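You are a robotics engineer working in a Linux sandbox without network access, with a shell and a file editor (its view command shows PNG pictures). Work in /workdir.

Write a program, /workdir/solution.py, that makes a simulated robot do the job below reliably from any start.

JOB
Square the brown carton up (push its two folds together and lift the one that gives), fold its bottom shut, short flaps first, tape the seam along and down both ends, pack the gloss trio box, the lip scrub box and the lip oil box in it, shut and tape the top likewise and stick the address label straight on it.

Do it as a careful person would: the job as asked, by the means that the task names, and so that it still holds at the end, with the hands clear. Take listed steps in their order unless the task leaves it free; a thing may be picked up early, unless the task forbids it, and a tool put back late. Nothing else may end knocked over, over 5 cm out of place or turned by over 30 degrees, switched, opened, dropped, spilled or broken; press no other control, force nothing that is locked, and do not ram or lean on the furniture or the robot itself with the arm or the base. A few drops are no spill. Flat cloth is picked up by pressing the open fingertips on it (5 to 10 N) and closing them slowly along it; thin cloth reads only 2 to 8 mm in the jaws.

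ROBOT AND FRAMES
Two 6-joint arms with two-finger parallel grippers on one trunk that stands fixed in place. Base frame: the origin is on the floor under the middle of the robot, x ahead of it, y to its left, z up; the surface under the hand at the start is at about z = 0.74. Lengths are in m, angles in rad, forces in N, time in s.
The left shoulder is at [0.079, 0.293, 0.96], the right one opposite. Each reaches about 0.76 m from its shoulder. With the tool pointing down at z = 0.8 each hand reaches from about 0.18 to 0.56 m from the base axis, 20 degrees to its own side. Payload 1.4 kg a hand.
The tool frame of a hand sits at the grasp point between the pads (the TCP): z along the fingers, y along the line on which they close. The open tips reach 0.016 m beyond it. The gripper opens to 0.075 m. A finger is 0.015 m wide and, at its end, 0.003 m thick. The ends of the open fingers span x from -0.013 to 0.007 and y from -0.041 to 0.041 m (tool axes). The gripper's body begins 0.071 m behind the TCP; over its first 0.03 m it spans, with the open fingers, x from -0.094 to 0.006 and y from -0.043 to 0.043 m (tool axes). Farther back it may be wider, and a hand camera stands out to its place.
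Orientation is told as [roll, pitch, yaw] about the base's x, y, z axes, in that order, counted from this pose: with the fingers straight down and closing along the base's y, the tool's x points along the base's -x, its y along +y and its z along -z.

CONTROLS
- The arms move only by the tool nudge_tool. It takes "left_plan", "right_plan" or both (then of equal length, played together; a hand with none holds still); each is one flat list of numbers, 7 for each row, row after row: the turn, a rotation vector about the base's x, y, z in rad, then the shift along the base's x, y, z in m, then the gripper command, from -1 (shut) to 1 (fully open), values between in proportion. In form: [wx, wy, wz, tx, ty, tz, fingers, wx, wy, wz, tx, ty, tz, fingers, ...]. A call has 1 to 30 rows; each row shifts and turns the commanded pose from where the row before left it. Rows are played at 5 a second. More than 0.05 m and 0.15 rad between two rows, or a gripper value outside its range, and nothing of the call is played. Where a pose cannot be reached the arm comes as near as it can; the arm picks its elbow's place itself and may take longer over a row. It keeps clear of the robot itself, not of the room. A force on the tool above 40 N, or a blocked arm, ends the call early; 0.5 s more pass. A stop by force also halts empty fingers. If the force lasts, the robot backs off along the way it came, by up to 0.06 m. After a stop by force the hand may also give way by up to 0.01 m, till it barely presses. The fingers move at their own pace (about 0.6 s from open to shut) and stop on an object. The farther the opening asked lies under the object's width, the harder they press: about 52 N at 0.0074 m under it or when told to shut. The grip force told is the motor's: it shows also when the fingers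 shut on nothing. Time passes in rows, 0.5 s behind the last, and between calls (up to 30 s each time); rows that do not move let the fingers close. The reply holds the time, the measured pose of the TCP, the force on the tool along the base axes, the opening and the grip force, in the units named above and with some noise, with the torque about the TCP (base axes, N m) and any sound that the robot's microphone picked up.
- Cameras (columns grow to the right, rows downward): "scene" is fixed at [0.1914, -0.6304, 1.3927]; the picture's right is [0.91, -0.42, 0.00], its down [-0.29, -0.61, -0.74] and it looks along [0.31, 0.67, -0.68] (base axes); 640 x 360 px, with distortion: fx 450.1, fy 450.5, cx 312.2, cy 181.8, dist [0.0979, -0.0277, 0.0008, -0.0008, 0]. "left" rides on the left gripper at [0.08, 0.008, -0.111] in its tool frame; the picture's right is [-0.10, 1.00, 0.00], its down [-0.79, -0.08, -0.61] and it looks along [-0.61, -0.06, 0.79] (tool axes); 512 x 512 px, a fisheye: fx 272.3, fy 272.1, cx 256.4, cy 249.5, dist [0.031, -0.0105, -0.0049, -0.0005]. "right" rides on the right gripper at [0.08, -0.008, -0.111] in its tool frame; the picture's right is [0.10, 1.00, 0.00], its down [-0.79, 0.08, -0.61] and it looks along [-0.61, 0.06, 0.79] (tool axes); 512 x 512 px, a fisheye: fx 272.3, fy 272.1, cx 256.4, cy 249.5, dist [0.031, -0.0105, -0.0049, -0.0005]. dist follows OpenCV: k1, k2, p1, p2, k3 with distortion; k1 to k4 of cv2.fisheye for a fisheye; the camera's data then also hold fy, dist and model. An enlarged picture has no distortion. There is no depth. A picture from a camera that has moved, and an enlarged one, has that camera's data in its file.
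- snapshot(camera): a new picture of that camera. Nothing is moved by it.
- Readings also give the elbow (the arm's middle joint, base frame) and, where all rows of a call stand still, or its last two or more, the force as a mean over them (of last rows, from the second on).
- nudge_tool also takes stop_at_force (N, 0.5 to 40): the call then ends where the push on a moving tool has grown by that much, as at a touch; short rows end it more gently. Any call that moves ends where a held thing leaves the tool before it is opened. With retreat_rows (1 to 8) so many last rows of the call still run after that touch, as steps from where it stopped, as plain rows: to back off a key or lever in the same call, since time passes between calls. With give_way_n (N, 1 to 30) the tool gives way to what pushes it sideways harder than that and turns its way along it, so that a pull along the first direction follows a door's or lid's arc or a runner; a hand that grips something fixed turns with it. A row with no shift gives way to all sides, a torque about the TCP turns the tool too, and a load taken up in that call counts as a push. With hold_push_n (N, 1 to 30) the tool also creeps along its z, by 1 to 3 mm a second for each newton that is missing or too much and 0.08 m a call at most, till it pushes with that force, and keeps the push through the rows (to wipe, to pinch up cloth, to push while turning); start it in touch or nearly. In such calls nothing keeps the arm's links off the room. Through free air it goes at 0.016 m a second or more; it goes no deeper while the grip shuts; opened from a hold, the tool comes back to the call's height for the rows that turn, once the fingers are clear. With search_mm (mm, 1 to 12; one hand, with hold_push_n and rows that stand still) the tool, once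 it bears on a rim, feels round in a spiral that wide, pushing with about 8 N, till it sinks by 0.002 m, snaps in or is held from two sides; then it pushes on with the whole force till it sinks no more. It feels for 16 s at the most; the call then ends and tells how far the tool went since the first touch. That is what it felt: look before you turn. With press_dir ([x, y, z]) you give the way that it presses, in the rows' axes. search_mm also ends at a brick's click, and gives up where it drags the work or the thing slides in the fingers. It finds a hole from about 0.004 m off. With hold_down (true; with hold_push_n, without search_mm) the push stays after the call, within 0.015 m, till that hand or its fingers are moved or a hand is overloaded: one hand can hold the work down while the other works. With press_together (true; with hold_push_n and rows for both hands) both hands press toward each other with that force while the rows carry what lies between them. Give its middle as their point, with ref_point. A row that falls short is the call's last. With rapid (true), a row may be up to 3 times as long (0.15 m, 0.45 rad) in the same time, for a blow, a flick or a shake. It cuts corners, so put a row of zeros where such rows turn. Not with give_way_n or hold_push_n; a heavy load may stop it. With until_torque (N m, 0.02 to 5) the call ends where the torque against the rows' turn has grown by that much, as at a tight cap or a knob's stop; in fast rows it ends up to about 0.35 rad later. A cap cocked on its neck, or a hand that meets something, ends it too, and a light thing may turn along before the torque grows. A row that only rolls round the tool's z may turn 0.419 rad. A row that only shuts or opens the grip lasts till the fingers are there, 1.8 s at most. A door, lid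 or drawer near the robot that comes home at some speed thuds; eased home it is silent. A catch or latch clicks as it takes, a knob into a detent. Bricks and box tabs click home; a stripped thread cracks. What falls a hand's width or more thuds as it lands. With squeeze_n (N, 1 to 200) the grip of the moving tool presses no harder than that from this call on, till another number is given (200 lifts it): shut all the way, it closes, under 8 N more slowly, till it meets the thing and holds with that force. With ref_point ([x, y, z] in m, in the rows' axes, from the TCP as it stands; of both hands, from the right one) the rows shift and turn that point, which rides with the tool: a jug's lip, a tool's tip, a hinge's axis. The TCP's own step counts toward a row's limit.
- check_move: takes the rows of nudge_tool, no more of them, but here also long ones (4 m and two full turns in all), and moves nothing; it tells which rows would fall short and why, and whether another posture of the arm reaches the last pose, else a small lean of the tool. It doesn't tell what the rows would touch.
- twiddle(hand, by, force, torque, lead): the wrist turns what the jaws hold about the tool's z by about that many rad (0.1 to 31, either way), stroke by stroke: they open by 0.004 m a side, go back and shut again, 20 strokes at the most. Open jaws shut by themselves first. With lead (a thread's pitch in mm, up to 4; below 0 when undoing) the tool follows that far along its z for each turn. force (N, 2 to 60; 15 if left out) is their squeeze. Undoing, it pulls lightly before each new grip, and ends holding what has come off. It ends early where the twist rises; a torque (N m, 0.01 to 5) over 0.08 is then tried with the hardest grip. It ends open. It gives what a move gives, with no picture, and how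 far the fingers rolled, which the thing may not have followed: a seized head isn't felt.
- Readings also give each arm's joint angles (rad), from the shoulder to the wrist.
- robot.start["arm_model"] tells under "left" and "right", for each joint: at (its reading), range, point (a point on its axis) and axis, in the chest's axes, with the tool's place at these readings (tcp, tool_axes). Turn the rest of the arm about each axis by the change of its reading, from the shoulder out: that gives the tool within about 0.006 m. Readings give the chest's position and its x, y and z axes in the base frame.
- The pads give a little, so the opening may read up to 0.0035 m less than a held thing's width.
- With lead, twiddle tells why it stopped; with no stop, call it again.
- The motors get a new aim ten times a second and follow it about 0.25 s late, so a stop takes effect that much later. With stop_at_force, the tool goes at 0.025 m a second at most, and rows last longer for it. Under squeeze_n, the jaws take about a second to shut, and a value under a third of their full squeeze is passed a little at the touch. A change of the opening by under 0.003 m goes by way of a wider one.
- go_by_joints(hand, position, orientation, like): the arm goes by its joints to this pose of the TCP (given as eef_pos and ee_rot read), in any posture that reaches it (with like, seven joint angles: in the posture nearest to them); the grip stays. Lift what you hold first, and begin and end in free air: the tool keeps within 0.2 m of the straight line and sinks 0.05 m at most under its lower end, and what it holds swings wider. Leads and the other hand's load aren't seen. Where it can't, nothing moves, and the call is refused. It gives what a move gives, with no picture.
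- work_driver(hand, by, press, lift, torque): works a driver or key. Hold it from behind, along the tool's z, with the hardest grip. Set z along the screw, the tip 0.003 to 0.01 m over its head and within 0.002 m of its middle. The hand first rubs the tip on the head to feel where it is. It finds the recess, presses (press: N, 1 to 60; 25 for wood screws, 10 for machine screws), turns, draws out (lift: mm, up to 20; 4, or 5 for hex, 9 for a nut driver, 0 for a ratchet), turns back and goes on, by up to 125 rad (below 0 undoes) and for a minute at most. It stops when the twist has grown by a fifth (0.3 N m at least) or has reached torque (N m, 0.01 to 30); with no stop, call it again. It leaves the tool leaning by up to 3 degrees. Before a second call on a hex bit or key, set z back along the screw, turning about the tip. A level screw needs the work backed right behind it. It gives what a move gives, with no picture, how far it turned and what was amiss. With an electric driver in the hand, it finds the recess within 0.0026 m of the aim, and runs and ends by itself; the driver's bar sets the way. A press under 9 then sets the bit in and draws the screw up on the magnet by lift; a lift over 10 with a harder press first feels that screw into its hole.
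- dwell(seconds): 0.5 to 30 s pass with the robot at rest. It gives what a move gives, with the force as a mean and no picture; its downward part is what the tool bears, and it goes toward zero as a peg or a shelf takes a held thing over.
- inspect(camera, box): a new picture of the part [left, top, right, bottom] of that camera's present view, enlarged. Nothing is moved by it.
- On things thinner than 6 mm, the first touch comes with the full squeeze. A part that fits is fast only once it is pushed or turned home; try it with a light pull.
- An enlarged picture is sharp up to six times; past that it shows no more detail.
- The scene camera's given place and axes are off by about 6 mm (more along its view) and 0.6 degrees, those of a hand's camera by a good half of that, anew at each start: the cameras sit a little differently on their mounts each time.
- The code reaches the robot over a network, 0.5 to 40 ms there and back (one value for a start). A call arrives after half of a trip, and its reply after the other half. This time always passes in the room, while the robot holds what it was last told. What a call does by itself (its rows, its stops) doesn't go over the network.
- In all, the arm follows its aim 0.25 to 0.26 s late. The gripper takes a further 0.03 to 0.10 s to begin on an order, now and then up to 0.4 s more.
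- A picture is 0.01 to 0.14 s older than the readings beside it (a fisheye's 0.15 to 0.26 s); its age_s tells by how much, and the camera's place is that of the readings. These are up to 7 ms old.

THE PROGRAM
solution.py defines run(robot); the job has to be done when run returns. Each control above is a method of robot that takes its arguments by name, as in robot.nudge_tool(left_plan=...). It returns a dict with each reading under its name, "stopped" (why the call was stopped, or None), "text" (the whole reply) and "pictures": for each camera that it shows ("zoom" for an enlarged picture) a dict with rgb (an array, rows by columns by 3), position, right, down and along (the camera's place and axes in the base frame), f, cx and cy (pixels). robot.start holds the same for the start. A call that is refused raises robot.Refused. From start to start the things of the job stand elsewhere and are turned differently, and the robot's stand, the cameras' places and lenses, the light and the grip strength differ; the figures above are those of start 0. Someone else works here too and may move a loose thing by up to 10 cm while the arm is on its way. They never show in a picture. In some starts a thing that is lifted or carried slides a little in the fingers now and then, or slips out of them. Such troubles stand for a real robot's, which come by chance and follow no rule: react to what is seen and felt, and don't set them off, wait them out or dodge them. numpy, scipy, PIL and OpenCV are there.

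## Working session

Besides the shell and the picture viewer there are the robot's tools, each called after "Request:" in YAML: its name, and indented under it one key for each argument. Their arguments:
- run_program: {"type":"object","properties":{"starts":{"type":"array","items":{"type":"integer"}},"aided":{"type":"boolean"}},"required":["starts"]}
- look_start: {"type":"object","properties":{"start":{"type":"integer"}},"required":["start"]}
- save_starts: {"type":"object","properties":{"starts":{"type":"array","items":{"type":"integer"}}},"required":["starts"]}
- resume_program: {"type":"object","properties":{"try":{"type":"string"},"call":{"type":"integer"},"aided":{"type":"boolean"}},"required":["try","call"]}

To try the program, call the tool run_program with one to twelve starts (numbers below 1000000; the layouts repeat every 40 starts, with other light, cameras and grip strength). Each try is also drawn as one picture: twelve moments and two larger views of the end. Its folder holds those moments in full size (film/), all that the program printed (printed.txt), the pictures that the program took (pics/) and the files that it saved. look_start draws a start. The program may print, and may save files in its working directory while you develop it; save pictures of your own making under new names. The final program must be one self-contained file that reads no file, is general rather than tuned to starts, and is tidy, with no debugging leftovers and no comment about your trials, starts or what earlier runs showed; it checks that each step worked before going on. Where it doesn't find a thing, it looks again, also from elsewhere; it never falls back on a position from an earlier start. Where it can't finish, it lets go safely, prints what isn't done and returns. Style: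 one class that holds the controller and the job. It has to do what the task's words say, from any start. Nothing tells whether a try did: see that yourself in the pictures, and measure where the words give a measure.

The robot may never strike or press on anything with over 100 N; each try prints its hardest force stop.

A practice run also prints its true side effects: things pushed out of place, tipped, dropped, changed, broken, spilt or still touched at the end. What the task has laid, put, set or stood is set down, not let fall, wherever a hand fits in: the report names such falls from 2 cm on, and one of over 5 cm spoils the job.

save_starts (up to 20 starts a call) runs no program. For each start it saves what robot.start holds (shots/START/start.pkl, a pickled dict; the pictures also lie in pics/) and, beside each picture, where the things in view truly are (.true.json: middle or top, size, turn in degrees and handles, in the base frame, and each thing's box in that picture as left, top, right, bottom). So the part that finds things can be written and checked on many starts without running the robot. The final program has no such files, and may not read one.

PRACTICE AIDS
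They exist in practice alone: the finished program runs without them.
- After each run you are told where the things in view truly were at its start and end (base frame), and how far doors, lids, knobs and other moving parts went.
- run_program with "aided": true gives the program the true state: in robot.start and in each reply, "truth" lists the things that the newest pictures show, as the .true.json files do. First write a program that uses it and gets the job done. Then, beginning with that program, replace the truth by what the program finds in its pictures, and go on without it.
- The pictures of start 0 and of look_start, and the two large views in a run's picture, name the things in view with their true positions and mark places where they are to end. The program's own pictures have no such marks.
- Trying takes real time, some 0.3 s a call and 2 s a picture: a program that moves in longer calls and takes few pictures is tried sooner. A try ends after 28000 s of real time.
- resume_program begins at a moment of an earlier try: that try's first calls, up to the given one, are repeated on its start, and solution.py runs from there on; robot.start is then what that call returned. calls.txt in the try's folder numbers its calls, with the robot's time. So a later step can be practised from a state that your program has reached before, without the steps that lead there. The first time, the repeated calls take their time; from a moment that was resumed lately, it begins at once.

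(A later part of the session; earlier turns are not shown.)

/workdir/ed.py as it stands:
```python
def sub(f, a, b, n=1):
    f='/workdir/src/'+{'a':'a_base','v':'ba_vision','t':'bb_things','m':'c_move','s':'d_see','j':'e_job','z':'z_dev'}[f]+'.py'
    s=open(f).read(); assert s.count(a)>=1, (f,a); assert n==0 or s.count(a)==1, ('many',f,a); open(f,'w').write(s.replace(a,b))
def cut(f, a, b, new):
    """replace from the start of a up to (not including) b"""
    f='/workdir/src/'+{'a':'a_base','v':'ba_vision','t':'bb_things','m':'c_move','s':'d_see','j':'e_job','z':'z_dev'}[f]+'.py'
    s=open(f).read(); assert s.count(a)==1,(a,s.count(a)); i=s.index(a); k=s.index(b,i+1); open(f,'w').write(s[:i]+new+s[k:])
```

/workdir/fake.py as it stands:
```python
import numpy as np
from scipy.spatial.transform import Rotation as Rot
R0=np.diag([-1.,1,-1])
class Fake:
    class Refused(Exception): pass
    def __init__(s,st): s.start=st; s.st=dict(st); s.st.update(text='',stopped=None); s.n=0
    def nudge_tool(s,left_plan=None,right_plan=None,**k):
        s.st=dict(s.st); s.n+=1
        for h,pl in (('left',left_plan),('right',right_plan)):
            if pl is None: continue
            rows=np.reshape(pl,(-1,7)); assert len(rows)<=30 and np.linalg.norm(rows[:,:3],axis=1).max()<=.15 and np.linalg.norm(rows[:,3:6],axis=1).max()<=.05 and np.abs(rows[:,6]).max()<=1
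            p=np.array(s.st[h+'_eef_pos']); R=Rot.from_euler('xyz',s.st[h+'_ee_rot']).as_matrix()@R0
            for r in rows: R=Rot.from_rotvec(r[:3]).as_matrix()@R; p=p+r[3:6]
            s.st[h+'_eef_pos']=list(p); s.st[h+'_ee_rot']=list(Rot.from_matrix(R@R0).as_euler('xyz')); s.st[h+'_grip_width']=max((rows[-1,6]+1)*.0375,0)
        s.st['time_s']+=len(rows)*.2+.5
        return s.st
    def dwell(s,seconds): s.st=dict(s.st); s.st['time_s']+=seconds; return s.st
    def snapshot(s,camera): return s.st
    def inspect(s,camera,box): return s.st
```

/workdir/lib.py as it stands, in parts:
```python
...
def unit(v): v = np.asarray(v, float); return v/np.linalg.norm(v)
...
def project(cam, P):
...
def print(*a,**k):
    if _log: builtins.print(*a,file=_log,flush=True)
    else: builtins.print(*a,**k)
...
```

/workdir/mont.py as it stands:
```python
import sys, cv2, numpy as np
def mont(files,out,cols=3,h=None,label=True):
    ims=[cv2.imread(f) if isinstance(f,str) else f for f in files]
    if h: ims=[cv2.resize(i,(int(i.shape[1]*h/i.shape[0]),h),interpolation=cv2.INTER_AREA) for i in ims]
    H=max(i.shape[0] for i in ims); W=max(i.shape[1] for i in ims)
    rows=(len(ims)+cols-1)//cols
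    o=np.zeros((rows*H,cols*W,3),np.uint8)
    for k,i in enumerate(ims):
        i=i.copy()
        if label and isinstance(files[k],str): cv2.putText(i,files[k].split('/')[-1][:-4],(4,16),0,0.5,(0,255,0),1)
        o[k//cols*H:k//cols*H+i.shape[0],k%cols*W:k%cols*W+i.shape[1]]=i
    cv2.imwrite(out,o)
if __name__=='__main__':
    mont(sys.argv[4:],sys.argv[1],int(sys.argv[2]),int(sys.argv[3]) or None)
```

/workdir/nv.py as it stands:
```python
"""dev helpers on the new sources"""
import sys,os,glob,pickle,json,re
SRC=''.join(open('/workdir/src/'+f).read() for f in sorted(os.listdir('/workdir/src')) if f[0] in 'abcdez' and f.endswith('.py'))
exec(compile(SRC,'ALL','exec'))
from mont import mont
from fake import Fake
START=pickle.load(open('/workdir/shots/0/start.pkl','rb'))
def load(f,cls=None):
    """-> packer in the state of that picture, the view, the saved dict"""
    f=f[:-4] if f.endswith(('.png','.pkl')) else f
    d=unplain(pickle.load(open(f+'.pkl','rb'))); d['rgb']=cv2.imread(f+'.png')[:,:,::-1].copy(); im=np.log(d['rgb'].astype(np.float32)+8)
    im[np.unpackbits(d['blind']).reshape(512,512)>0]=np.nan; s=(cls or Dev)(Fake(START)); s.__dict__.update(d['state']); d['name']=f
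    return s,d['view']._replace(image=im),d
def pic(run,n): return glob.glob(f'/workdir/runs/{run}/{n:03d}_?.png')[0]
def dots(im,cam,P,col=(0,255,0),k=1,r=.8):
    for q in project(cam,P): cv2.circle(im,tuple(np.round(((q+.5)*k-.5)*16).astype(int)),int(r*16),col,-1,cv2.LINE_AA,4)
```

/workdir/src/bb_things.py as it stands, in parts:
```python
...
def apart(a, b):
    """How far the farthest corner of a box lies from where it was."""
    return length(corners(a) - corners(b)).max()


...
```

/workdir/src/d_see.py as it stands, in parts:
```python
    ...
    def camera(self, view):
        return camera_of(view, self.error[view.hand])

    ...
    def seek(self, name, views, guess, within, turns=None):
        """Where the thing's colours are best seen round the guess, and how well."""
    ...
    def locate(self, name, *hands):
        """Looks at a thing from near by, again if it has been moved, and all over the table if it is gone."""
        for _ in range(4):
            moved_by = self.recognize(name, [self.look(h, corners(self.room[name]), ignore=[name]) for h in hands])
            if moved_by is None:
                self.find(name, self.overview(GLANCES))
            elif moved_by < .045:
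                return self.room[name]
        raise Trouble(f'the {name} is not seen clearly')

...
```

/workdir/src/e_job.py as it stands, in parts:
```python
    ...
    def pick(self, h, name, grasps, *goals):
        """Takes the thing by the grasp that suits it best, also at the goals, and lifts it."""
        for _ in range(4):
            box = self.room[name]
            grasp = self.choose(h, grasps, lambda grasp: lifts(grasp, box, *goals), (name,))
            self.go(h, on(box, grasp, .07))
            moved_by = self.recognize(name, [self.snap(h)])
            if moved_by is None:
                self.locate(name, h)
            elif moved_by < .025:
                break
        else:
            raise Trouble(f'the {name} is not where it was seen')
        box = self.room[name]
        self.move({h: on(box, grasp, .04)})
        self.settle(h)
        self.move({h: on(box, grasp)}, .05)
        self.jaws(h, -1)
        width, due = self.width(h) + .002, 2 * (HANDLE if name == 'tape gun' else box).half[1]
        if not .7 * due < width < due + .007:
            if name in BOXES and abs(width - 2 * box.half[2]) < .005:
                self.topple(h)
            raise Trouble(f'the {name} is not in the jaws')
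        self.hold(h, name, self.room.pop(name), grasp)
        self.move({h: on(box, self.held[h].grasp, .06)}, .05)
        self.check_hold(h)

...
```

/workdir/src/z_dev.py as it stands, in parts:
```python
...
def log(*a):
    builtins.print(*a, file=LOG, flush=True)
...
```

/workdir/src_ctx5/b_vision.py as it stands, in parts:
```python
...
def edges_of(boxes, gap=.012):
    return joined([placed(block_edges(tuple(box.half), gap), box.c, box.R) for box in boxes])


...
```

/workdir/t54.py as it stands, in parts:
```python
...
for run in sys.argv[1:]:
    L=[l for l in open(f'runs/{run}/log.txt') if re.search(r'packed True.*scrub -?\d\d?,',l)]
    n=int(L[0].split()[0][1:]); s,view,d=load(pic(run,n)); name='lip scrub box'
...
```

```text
truly, parts that move: brown carton front bottom flap turns from 90 (shut) to 0 (open) degrees: 0 at the start, 0 to 90.4 on the way, 90 at the end; brown carton left bottom flap turns from 90 (shut) to 0 (open) degrees: 0 at the start, 0 to 151.9 on the way, 89.7 at the end; brown carton back bottom flap turns from 90 (shut) to 0 (open) degrees: 0 at the start, -2.1 to 90.4 on the way, 90 at the end; brown carton left wall turns from 90 (shut) to 0 (open) degrees: 2 at the start, 2 to 135 on the way, 87.6 at the end; brown carton right bottom flap turns from 90 (shut) to 0 (open) degrees: -0 at the start, -0 to 154.7 on the way, 89.7 at the end; brown carton back wall turns from 90 (shut) to 0 (open) degrees: 178 at the start, 45 to 178 on the way, 92.4 at the end; brown carton right wall turns from 90 (shut) to 0 (open) degrees: 2 at the start, 2 to 135 on the way, 87.6 at the end; brown carton left top flap turns from 90 (shut) to 0 (open) degrees: 0 at the start, -0.1 to 148.3 on the way, 90 at the end

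start 435: the program ran to its end; ended at 1630 s after 741 calls; force stops 0; side effects: none; picture: runs/063_start435/film.png
truly, at the start (base frame, m): brown carton middle [0.444, -0.184, 0.742], turned -115.0 degrees; gloss trio box middle [0.401, 0.042, 0.753], turned 85.0 degrees; brown carton inside top [0.403, -0.166, 0.823], turned -115.0 degrees; lip scrub box middle [0.594, 0.321, 0.76], turned -100.0 degrees; lip oil box middle [0.445, 0.146, 0.756], turned -177.0 degrees; address label middle [0.593, 0.085, 0.815], turned -91.0 degrees; brown carton front bottom flap middle [0.36, -0.146, 0.742], turned to 0.0 degrees (shut 90.0, open 0.0); brown carton left bottom flap middle [0.377, -0.121, 0.748], turned to 0.0 degrees (shut 90.0, open 0.0); brown carton back bottom flap middle [0.294, -0.292, 0.751], turned to 0.0 degrees (shut 90.0, open 0.0); brown carton right bottom flap middle [0.285, -0.321, 0.745], turned to -0.0 degrees (shut 90.0, open 0.0); brown carton left wall middle [0.456, -0.157, 0.748], turned to 2.0 degrees (shut 90.0, open 0.0); brown carton back wall middle [0.377, -0.33, 0.751], turned to 178.0 degrees (shut 90.0, open 0.0); brown carton left top flap middle [0.536, -0.193, 0.748], turned to 0.0 degrees (shut 90.0, open 0.0); brown carton front top flap middle [0.527, -0.222, 0.742], turned to 0.0 degrees (shut 90.0, open 0.0); brown carton back top flap middle [0.46, -0.368, 0.751], turned to 0.0 degrees (shut 90.0, open 0.0); label feeder middle [0.619, 0.085, 0.777], turned -91.0 degrees
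truly, at the end (base frame, m): brown carton middle [0.347, -0.183, 0.792], turned 150.0 degrees; address label middle [0.401, -0.078, 0.846], turned -120.0 degrees; brown carton front top flap middle [0.368, -0.148, 0.843], turned to 90.0 degrees (shut 90.0, open 0.0); brown carton left top flap middle [0.45, -0.148, 0.839], turned to 89.8 degrees (shut 90.0, open 0.0); red tape gun middle [0.46, -0.586, 0.769], turned -7.0 degrees; brown carton right top flap middle [0.327, -0.076, 0.839], turned to 89.8 degrees (shut 90.0, open 0.0); brown carton left wall middle [0.485, -0.169, 0.792], turned to 89.7 degrees (shut 90.0, open 0.0); brown carton back top flap middle [0.409, -0.077, 0.844], turned to 89.1 degrees (shut 90.0, open 0.0); brown carton right wall middle [0.292, -0.055, 0.792], turned to 89.7 degrees (shut 90.0, open 0.0); brown carton back wall middle [0.429, -0.041, 0.792], turned to 90.3 degrees (shut 90.0, open 0.0); label feeder middle [0.619, 0.085, 0.777], turned -91.0 degrees; brown carton back bottom flap middle [0.409, -0.077, 0.742], turned to 90.0 degrees (shut 90.0, open 0.0)
truly, parts that move: brown carton front bottom flap turns from 90 (shut) to 0 (open) degrees: 0 at the start, -1.9 to 90.6 on the way, 90 at the end; brown carton left bottom flap turns from 90 (shut) to 0 (open) degrees: 0 at the start, 0 to 155.8 on the way, 89.7 at the end; brown carton back bottom flap turns from 90 (shut) to 0 (open) degrees: 0 at the start, -3 to 90.6 on the way, 90 at the end; brown carton right bottom flap turns from 90 (shut) to 0 (open) degrees: -0 at the start, -0 to 153.2 on the way, 89.7 at the end; brown carton left wall turns from 90 (shut) to 0 (open) degrees: 2 at the start, 2 to 135 on the way, 89.7 at the end; brown carton back wall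 turns from 90 (shut) to 0 (open) degrees: 178 at the start, 45 to 178 on the way, 90.3 at the end; brown carton left top flap turns from 90 (shut) to 0 (open) degrees: 0 at the start, -0.4 to 147 on the way, 89.8 at the end; brown carton front top flap turns from 90 (shut) to 0 (open) degrees: 0 at the start, -33.1 to 90.3 on the way, 90 at the end

start 436: the program ran to its end; ended at 1615 s after 726 calls; force stops 0; side effects: none; picture: runs/063_start436/film.png
truly, at the start (base frame, m): gloss trio box middle [0.444, 0.114, 0.753], turned -12.0 degrees; brown carton inside top [0.47, -0.12, 0.823], turned -116.0 degrees; lip scrub box middle [0.354, -0.011, 0.76], turned 179.0 degrees; lip oil box middle [0.415, 0.23, 0.756], turned 138.0 degrees; address label middle [0.63, 0.165, 0.815], turned -86.0 degrees; brown carton back bottom flap middle [0.358, -0.242, 0.751], turned to 0.0 degrees (shut 90.0, open 0.0); brown carton right bottom flap middle [0.348, -0.271, 0.745], turned to -0.0 degrees (shut 90.0, open 0.0); brown carton front bottom flap middle [0.429, -0.099, 0.742], turned to 0.0 degrees (shut 90.0, open 0.0); brown carton left bottom flap middle [0.445, -0.074, 0.748], turned to 0.0 degrees (shut 90.0, open 0.0); brown carton back wall middle [0.44, -0.283, 0.751], turned to 178.0 degrees (shut 90.0, open 0.0); brown carton right wall middle [0.426, -0.31, 0.745], turned to 2.0 degrees (shut 90.0, open 0.0); brown carton left wall middle [0.524, -0.112, 0.748], turned to 2.0 degrees (shut 90.0, open 0.0); brown carton back top flap middle [0.522, -0.323, 0.751], turned to 0.0 degrees (shut 90.0, open 0.0); brown carton right top flap middle [0.505, -0.348, 0.745], turned to -0.0 degrees (shut 90.0, open 0.0); brown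 carton front top flap middle [0.592, -0.18, 0.742], turned to 0.0 degrees (shut 90.0, open 0.0); brown carton left top flap middle [0.602, -0.151, 0.748], turned to 0.0 degrees (shut 90.0, open 0.0)
truly, at the end (base frame, m): brown carton middle [0.378, -0.122, 0.792], turned 148.0 degrees; address label middle [0.437, -0.015, 0.845], turned -121.0 degrees; red tape gun middle [0.473, -0.508, 0.769], turned -3.0 degrees; brown carton right wall middle [0.325, 0.008, 0.792], turned to 88.7 degrees (shut 90.0, open 0.0); brown carton back top flap middle [0.44, -0.015, 0.843], turned to 90.3 degrees (shut 90.0, open 0.0); brown carton back wall middle [0.461, 0.02, 0.792], turned to 91.3 degrees (shut 90.0, open 0.0); brown carton front top flap middle [0.4, -0.087, 0.843], turned to 90.3 degrees (shut 90.0, open 0.0); brown carton left top flap middle [0.48, -0.089, 0.837], turned to 92.8 degrees (shut 90.0, open 0.0); label feeder middle [0.656, 0.167, 0.777], turned -86.0 degrees; brown carton left wall middle [0.515, -0.11, 0.792], turned to 88.7 degrees (shut 90.0, open 0.0); brown carton front bottom flap middle [0.4, -0.087, 0.742], turned to 90.0 degrees (shut 90.0, open 0.0)
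truly, parts that move: brown carton back bottom flap turns from 90 (shut) to 0 (open) degrees: 0 at the start, -2.7 to 90.4 on the way, 90 at the end; brown carton right bottom flap turns from 90 (shut) to 0 (open) degrees: -0 at the start, -0 to 153.3 on the way, 89.7 at the end; brown carton front bottom flap turns from 90 (shut) to 0 (open) degrees: 0 at the start, -1.7 to 90.6 on the way, 90 at the end; brown carton left bottom flap turns from 90 (shut) to 0 (open) degrees: 0 at the start, -0.1 to 157.4 on the way, 89.7 at the end; brown carton back wall turns from 90 (shut) to 0 (open) degrees: 178 at the start, 45.4 to 178 on the way, 91.3 at the end; brown carton right wall turns from 90 (shut) to 0 (open) degrees: 2 at the start, 2 to 134.6 on the way, 88.7 at the end; brown carton left wall turns from 90 (shut) to 0 (open) degrees: 2 at the start, 2 to 134.6 on the way, 88.7 at the end; brown carton back top flap turns from 90 (shut) to 0 (open) degrees: 0 at the start, -27.9 to 90.4 on the way, 90.3 at the end

start 437: the program ran to its end; ended at 1837 s after 833 calls; force stops 0; side effects: none; picture: runs/063_start437/film.png
truly, at the start (base frame, m): brown carton middle [0.41, -0.119, 0.742], turned -71.0 degrees; gloss trio box middle [0.383, 0.107, 0.753], turned -13.0 degrees; brown carton inside top [0.368, -0.134, 0.823], turned -71.0 degrees; lip scrub box middle [0.565, 0.33, 0.76], turned 49.0 degrees; lip oil box middle [0.514, 0.117, 0.756], turned 50.0 degrees; address label middle [0.687, 0.184, 0.815], turned -120.0 degrees; brown carton front bottom flap middle [0.324, -0.15, 0.742], turned to 0.0 degrees (shut 90.0, open 0.0); brown carton left bottom flap middle [0.318, -0.12, 0.748], turned to 0.0 degrees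 (shut 90.0, open 0.0); brown carton left wall middle [0.4, -0.091, 0.748], turned to 2.0 degrees (shut 90.0, open 0.0); brown carton back bottom flap middle [0.377, -0.301, 0.751], turned to 0.0 degrees (shut 90.0, open 0.0); brown carton back wall middle [0.463, -0.27, 0.751], turned to 178.0 degrees (shut 90.0, open 0.0); brown carton left top flap middle [0.482, -0.062, 0.748], turned to 0.0 degrees (shut 90.0, open 0.0); brown carton front top flap middle [0.496, -0.089, 0.742], turned to 0.0 degrees (shut 90.0, open 0.0); brown carton back top flap middle [0.549, -0.24, 0.751], turned to 0.0 degrees (shut 90.0, open 0.0); label feeder middle [0.71, 0.171, 0.777], turned -120.0 degrees
truly, at the end (base frame, m): brown carton middle [0.383, -0.109, 0.792], turned 149.0 degrees; address label middle [0.435, -0.006, 0.845], turned -120.0 degrees; brown carton right top flap middle [0.362, 0.001, 0.839], turned to 90.0 degrees (shut 90.0, open 0.0); brown carton right wall middle [0.327, 0.021, 0.792], turned to 87.6 degrees (shut 90.0, open 0.0); brown carton back top flap middle [0.441, 0.0, 0.843], turned to 90.2 degrees (shut 90.0, open 0.0); brown carton back wall middle [0.462, 0.034, 0.792], turned to 92.4 degrees (shut 90.0, open 0.0); brown carton front top flap middle [0.404, -0.074, 0.843], turned to 90.1 degrees (shut 90.0, open 0.0); red tape gun middle [0.499, -0.604, 0.769], turned 16.0 degrees; brown carton back bottom flap middle [0.441, 0.0, 0.742], turned to 90.0 degrees (shut 90.0, open 0.0); brown carton left top flap middle [0.483, -0.075, 0.839], turned to 90.0 degrees (shut 90.0, open 0.0); brown carton front bottom flap middle [0.404, -0.074, 0.742], turned to 90.0 degrees (shut 90.0, open 0.0); brown carton left wall middle [0.518, -0.095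, 0.792], turned to 87.6 degrees (shut 90.0, open 0.0)
truly, parts that move: brown carton front bottom flap turns from 90 (shut) to 0 (open) degrees: 0 at the start, -1.7 to 90.4 on the way, 90 at the end; brown carton left bottom flap turns from 90 (shut) to 0 (open) degrees: 0 at the start, 0 to 156.1 on the way, 89.7 at the end; brown carton left wall turns from 90 (shut) to 0 (open) degrees: 2 at the start, 2 to 135 on the way, 87.6 at the end; brown carton back bottom flap turns from 90 (shut) to 0 (open) degrees: 0 at the start, -5.1 to 90.4 on the way, 90 at the end; brown carton back wall turns from 90 (shut) to 0 (open) degrees: 178 at the start, 45 to 178 on the way, 92.4 at the end; brown carton left top flap turns from 90 (shut) to 0 (open) degrees: 0 at the start, -0.3 to 145.7 on the way, 90 at the end; brown carton front top flap turns from 90 (shut) to 0 (open) degrees: 0 at the start, -32 to 90.3 on the way, 90.1 at the end; brown carton back top flap turns from 90 (shut) to 0 (open) degrees: 0 at the start, -30.6 to 90.3 on the way, 90.2 at the end
Trying to tape the bottom: a move was stopped (stopped in row 2 (right hand): the held thing left the tool; the commanded pose is now the measured one).
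Trying to pack the lip scrub box: a move was stopped (stopped in row 10 (left hand): the held thing left the tool; the commanded pose is now the measured one).

start 438: the program ran to its end; ended at 1634 s after 750 calls; force stops 0; side effects: none; picture: runs/063_start438/film.png
truly, at the start (base frame, m): gloss trio box middle [0.447, 0.064, 0.753], turned 6.0 degrees; brown carton inside top [0.451, -0.13, 0.823], turned -118.0 degrees; lip scrub box middle [0.318, 0.112, 0.76], turned 83.0 degrees; lip oil box middle [0.383, 0.218, 0.756], turned 120.0 degrees; address label middle [0.594, 0.162, 0.815], turned -109.0 degrees; brown carton back bottom flap middle [0.334, -0.249, 0.751], turned to 0.0 degrees (shut 90.0, open 0.0); brown carton front bottom flap middle [0.409, -0.108, 0.742], turned to 0.0 degrees (shut 90.0, open 0.0); brown carton right bottom flap middle [0.323, -0.277, 0.745], turned to -0.0 degrees (shut 90.0, open 0.0); brown carton left bottom flap middle [0.427, -0.083, 0.748], turned to 0.0 degrees (shut 90.0, open 0.0); brown carton back wall middle [0.415, -0.292, 0.751], turned to 178.0 degrees (shut 90.0, open 0.0); brown carton right wall middle [0.401, -0.319, 0.745], turned to 2.0 degrees (shut 90.0, open 0.0); brown carton left wall middle [0.504, -0.124, 0.748], turned to 2.0 degrees (shut 90.0, open 0.0); label feeder middle [0.619, 0.154, 0.777], turned -109.0 degrees; brown carton back top flap middle [0.495, -0.335, 0.751], turned to 0.0 degrees (shut 90.0, open 0.0); brown carton right top flap middle [0.478, -0.36, 0.745], turned to -0.0 degrees (shut 90.0, open 0.0); brown carton front top flap middle [0.571, -0.194, 0.742], turned to 0.0 degrees (shut 90.0, open 0.0)
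truly, at the end (base frame, m): brown carton middle [0.414, -0.138, 0.792], turned 155.0 degrees; address label middle [0.452, -0.03, 0.845], turned -114.0 degrees; brown carton right top flap middle [0.381, -0.031, 0.838], turned to 91.3 degrees (shut 90.0, open 0.0); brown carton right wall middle [0.344, -0.016, 0.792], turned to 87.8 degrees (shut 90.0, open 0.0); red tape gun middle [0.466, -0.611, 0.769], turned 29.0 degrees; brown carton back top flap middle [0.46, -0.024, 0.843], turned to 90.3 degrees (shut 90.0, open 0.0); brown carton back wall middle [0.476, 0.013, 0.792], turned to 92.2 degrees (shut 90.0, open 0.0); brown carton front top flap middle [0.431, -0.101, 0.843], turned to 90.2 degrees (shut 90.0, open 0.0); label feeder middle [0.619, 0.154, 0.777], turned -109.0 degrees; brown carton left top flap middle [0.509, -0.093, 0.838], turned to 91.1 degrees (shut 90.0, open 0.0); brown carton front bottom flap middle [0.431, -0.101, 0.742], turned to 90.0 degrees (shut 90.0, open 0.0)
truly, parts that move: brown carton back bottom flap turns from 90 (shut) to 0 (open) degrees: 0 at the start, -2.9 to 90.5 on the way, 90 at the end; brown carton front bottom flap turns from 90 (shut) to 0 (open) degrees: 0 at the start, -0.5 to 90.5 on the way, 90 at the end; brown carton right bottom flap turns from 90 (shut) to 0 (open) degrees: -0 at the start, -0 to 158.2 on the way, 89.7 at the end; brown carton left bottom flap turns from 90 (shut) to 0 (open) degrees: 0 at the start, 0 to 158.1 on the way, 89.7 at the end; brown carton back wall turns from 90 (shut) to 0 (open) degrees: 178 at the start, 45 to 178 on the way, 92.2 at the end; brown carton right wall turns from 90 (shut) to 0 (open) degrees: 2 at the start, 2 to 135 on the way, 87.8 at the end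; brown carton left wall turns from 90 (shut) to 0 (open) degrees: 2 at the start, 2 to 135 on the way, 87.8 at the end; brown carton back top flap turns from 90 (shut) to 0 (open) degrees: 0 at the start, -27.2 to 90.4 on the way, 90.3 at the end

start 439: the program ran to its end; ended at 1762 s after 773 calls; force stops 0; side effects: none; picture: runs/063_start439/film.png
truly, at the start (base frame, m): gloss trio box middle [0.338, 0.208, 0.753], turned 30.0 degrees; brown carton inside top [0.435, -0.163, 0.823], turned -99.0 degrees; lip scrub box middle [0.288, -0.046, 0.76], turned -68.0 degrees; lip oil box middle [0.603, 0.21, 0.756], turned -154.0 degrees; address label middle [0.589, 0.088, 0.815], turned -119.0 degrees; brown carton left bottom flap middle [0.397, -0.127, 0.748], turned to 0.0 degrees (shut 90.0, open 0.0); brown carton front bottom flap middle [0.389, -0.156, 0.742], turned to 0.0 degrees (shut 90.0, open 0.0); brown carton left wall middle [0.484, -0.141, 0.748], turned to 2.0 degrees (shut 90.0, open 0.0); brown carton back bottom flap middle [0.363, -0.314, 0.751], turned to 0.0 degrees (shut 90.0, open 0.0); brown carton right bottom flap middle [0.363, -0.344, 0.745], turned to -0.0 degrees (shut 90.0, open 0.0); brown carton back wall middle [0.454, -0.328, 0.751], turned to 178.0 degrees (shut 90.0, open 0.0); brown carton left top flap middle [0.57, -0.154, 0.748], turned to 0.0 degrees (shut 90.0, open 0.0); brown carton right wall middle [0.449, -0.358, 0.745], turned to 2.0 degrees (shut 90.0, open 0.0); brown carton front top flap middle [0.569, -0.185, 0.742], turned to 0.0 degrees (shut 90.0, open 0.0); brown carton back top flap middle [0.544, -0.343, 0.751], turned to 0.0 degrees (shut 90.0, open 0.0); brown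 carton right top flap middle [0.535, -0.372, 0.745], turned to -0.0 degrees (shut 90.0, open 0.0)
truly, at the end (base frame, m): brown carton middle [0.368, -0.179, 0.792], turned 148.0 degrees; address label middle [0.432, -0.082, 0.845], turned -123.0 degrees; brown carton front top flap middle [0.39, -0.145, 0.843], turned to 90.2 degrees (shut 90.0, open 0.0); red tape gun middle [0.479, -0.561, 0.769], turned -13.0 degrees; brown carton left top flap middle [0.469, -0.148, 0.839], turned to 90.8 degrees (shut 90.0, open 0.0); brown carton right top flap middle [0.35, -0.07, 0.839], turned to 90.0 degrees (shut 90.0, open 0.0); brown carton left wall middle [0.504, -0.168, 0.792], turned to 88.1 degrees (shut 90.0, open 0.0); brown carton right wall middle [0.315, -0.049, 0.792], turned to 88.1 degrees (shut 90.0, open 0.0); brown carton back top flap middle [0.429, -0.073, 0.843], turned to 90.3 degrees (shut 90.0, open 0.0); brown carton back wall middle [0.451, -0.038, 0.792], turned to 91.9 degrees (shut 90.0, open 0.0); label feeder middle [0.612, 0.075, 0.777], turned -119.0 degrees
truly, parts that move: brown carton left bottom flap turns from 90 (shut) to 0 (open) degrees: 0 at the start, 0 to 156.7 on the way, 89.7 at the end; brown carton front bottom flap turns from 90 (shut) to 0 (open) degrees: 0 at the start, -1.8 to 90.5 on the way, 90 at the end; brown carton left wall turns from 90 (shut) to 0 (open) degrees: 2 at the start, 2 to 135 on the way, 88.1 at the end; brown carton back bottom flap turns from 90 (shut) to 0 (open) degrees: 0 at the start, -4.8 to 90.4 on the way, 90 at the end; brown carton right bottom flap turns from 90 (shut) to 0 (open) degrees: -0 at the start, -0 to 152.2 on the way, 89.7 at the end; brown carton back wall turns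 from 90 (shut) to 0 (open) degrees: 178 at the start, 45 to 178 on the way, 91.9 at the end; brown carton left top flap turns from 90 (shut) to 0 (open) degrees: 0 at the start, -1.3 to 149.8 on the way, 90.8 at the end; brown carton right wall turns from 90 (shut) to 0 (open) degrees: 2 at the start, 2 to 135 on the way, 88.1 at the end

start 403: the program ran to its end; ended at 2775 s after 1314 calls; force stops 0; side effects: none; picture: runs/063_start403/film.png
truly, at the start (base frame, m): brown carton middle [0.43, -0.187, 0.742], turned -63.0 degrees; gloss trio box middle [0.305, 0.0, 0.753], turned 30.0 degrees; brown carton inside top [0.391, -0.207, 0.823], turned -63.0 degrees; lip scrub box middle [0.507, 0.222, 0.76], turned 118.0 degrees; lip oil box middle [0.195, 0.151, 0.756], turned -105.0 degrees; address label middle [0.486, 0.099, 0.815], turned -94.0 degrees; brown carton left bottom flap middle [0.339, -0.2, 0.748], turned to 0.0 degrees (shut 90.0, open 0.0); brown carton front bottom flap middle [0.349, -0.229, 0.742], turned to 0.0 degrees (shut 90.0, open 0.0); brown carton left wall middle [0.417, -0.16, 0.748], turned to 2.0 degrees (shut 90.0, open 0.0); brown carton back bottom flap middle [0.423, -0.371, 0.751], turned to 0.0 degrees (shut 90.0, open 0.0); brown carton left top flap middle [0.494, -0.12, 0.748], turned to 0.0 degrees (shut 90.0, open 0.0); brown carton back wall middle [0.504, -0.329, 0.751], turned to 178.0 degrees (shut 90.0, open 0.0); brown carton front top flap middle [0.512, -0.145, 0.742], turned to 0.0 degrees (shut 90.0, open 0.0); brown carton right bottom flap middle [0.44, -0.396, 0.745], turned to -0.0 degrees (shut 90.0, open 0.0); label feeder middle [0.512, 0.097, 0.777], turned -94.0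 degrees; brown carton back top flap middle [0.585, -0.287, 0.751], turned to 0.0 degrees (shut 90.0, open 0.0)
truly, at the end (base frame, m): brown carton middle [0.374, -0.235, 0.792], turned 151.0 degrees; address label middle [0.431, -0.133, 0.845], turned -120.0 degrees; brown carton front top flap middle [0.394, -0.2, 0.843], turned to 90.2 degrees (shut 90.0, open 0.0); red tape gun middle [0.345, -0.554, 0.769], turned 7.0 degrees; brown carton left top flap middle [0.477, -0.198, 0.839], turned to 90.1 degrees (shut 90.0, open 0.0); brown carton right top flap middle [0.352, -0.13, 0.839], turned to 90.5 degrees (shut 90.0, open 0.0); brown carton back top flap middle [0.435, -0.128, 0.843], turned to 90.3 degrees (shut 90.0, open 0.0); brown carton left wall middle [0.512, -0.218, 0.792], turned to 90.3 degrees (shut 90.0, open 0.0); label feeder middle [0.512, 0.098, 0.777], turned -94.0 degrees; brown carton right wall middle [0.317, -0.11, 0.792], turned to 90.3 degrees (shut 90.0, open 0.0); brown carton back wall middle [0.455, -0.092, 0.792], turned to 89.7 degrees (shut 90.0, open 0.0)
truly, parts that move: brown carton left bottom flap turns from 90 (shut) to 0 (open) degrees: 0 at the start, -0.6 to 155.4 on the way, 89.7 at the end; brown carton front bottom flap turns from 90 (shut) to 0 (open) degrees: 0 at the start, 0 to 90.7 on the way, 90 at the end; brown carton left wall turns from 90 (shut) to 0 (open) degrees: 2 at the start, 2 to 135 on the way, 90.3 at the end; brown carton back bottom flap turns from 90 (shut) to 0 (open) degrees: 0 at the start, -2.7 to 90.6 on the way, 90 at the end; brown carton left top flap turns from 90 (shut) to 0 (open) degrees: 0 at the start, -1.5 to 149 on the way, 90.1 at the end; brown carton back wall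 turns from 90 (shut) to 0 (open) degrees: 178 at the start, 45 to 178 on the way, 89.7 at the end; brown carton front top flap turns from 90 (shut) to 0 (open) degrees: 0 at the start, -30.3 to 90.4 on the way, 90.2 at the end; brown carton right bottom flap turns from 90 (shut) to 0 (open) degrees: -0 at the start, -4.7 to 154.3 on the way, 89.7 at the end
Trying to square the carton up: the flat carton does not come to its place.
Trying to square the carton up: the flat carton does not come to its place.
Trying to square the carton up: the flat carton does not come to its place.
Trying to square the carton up: the flat carton does not come to its place.
Trying to stand the carton bottom up: the left arm cannot reach its place.
Trying to tape the bottom: a move was stopped (stopped in row 13 (right hand): the held thing left the tool; the commanded pose is now the measured one).
```

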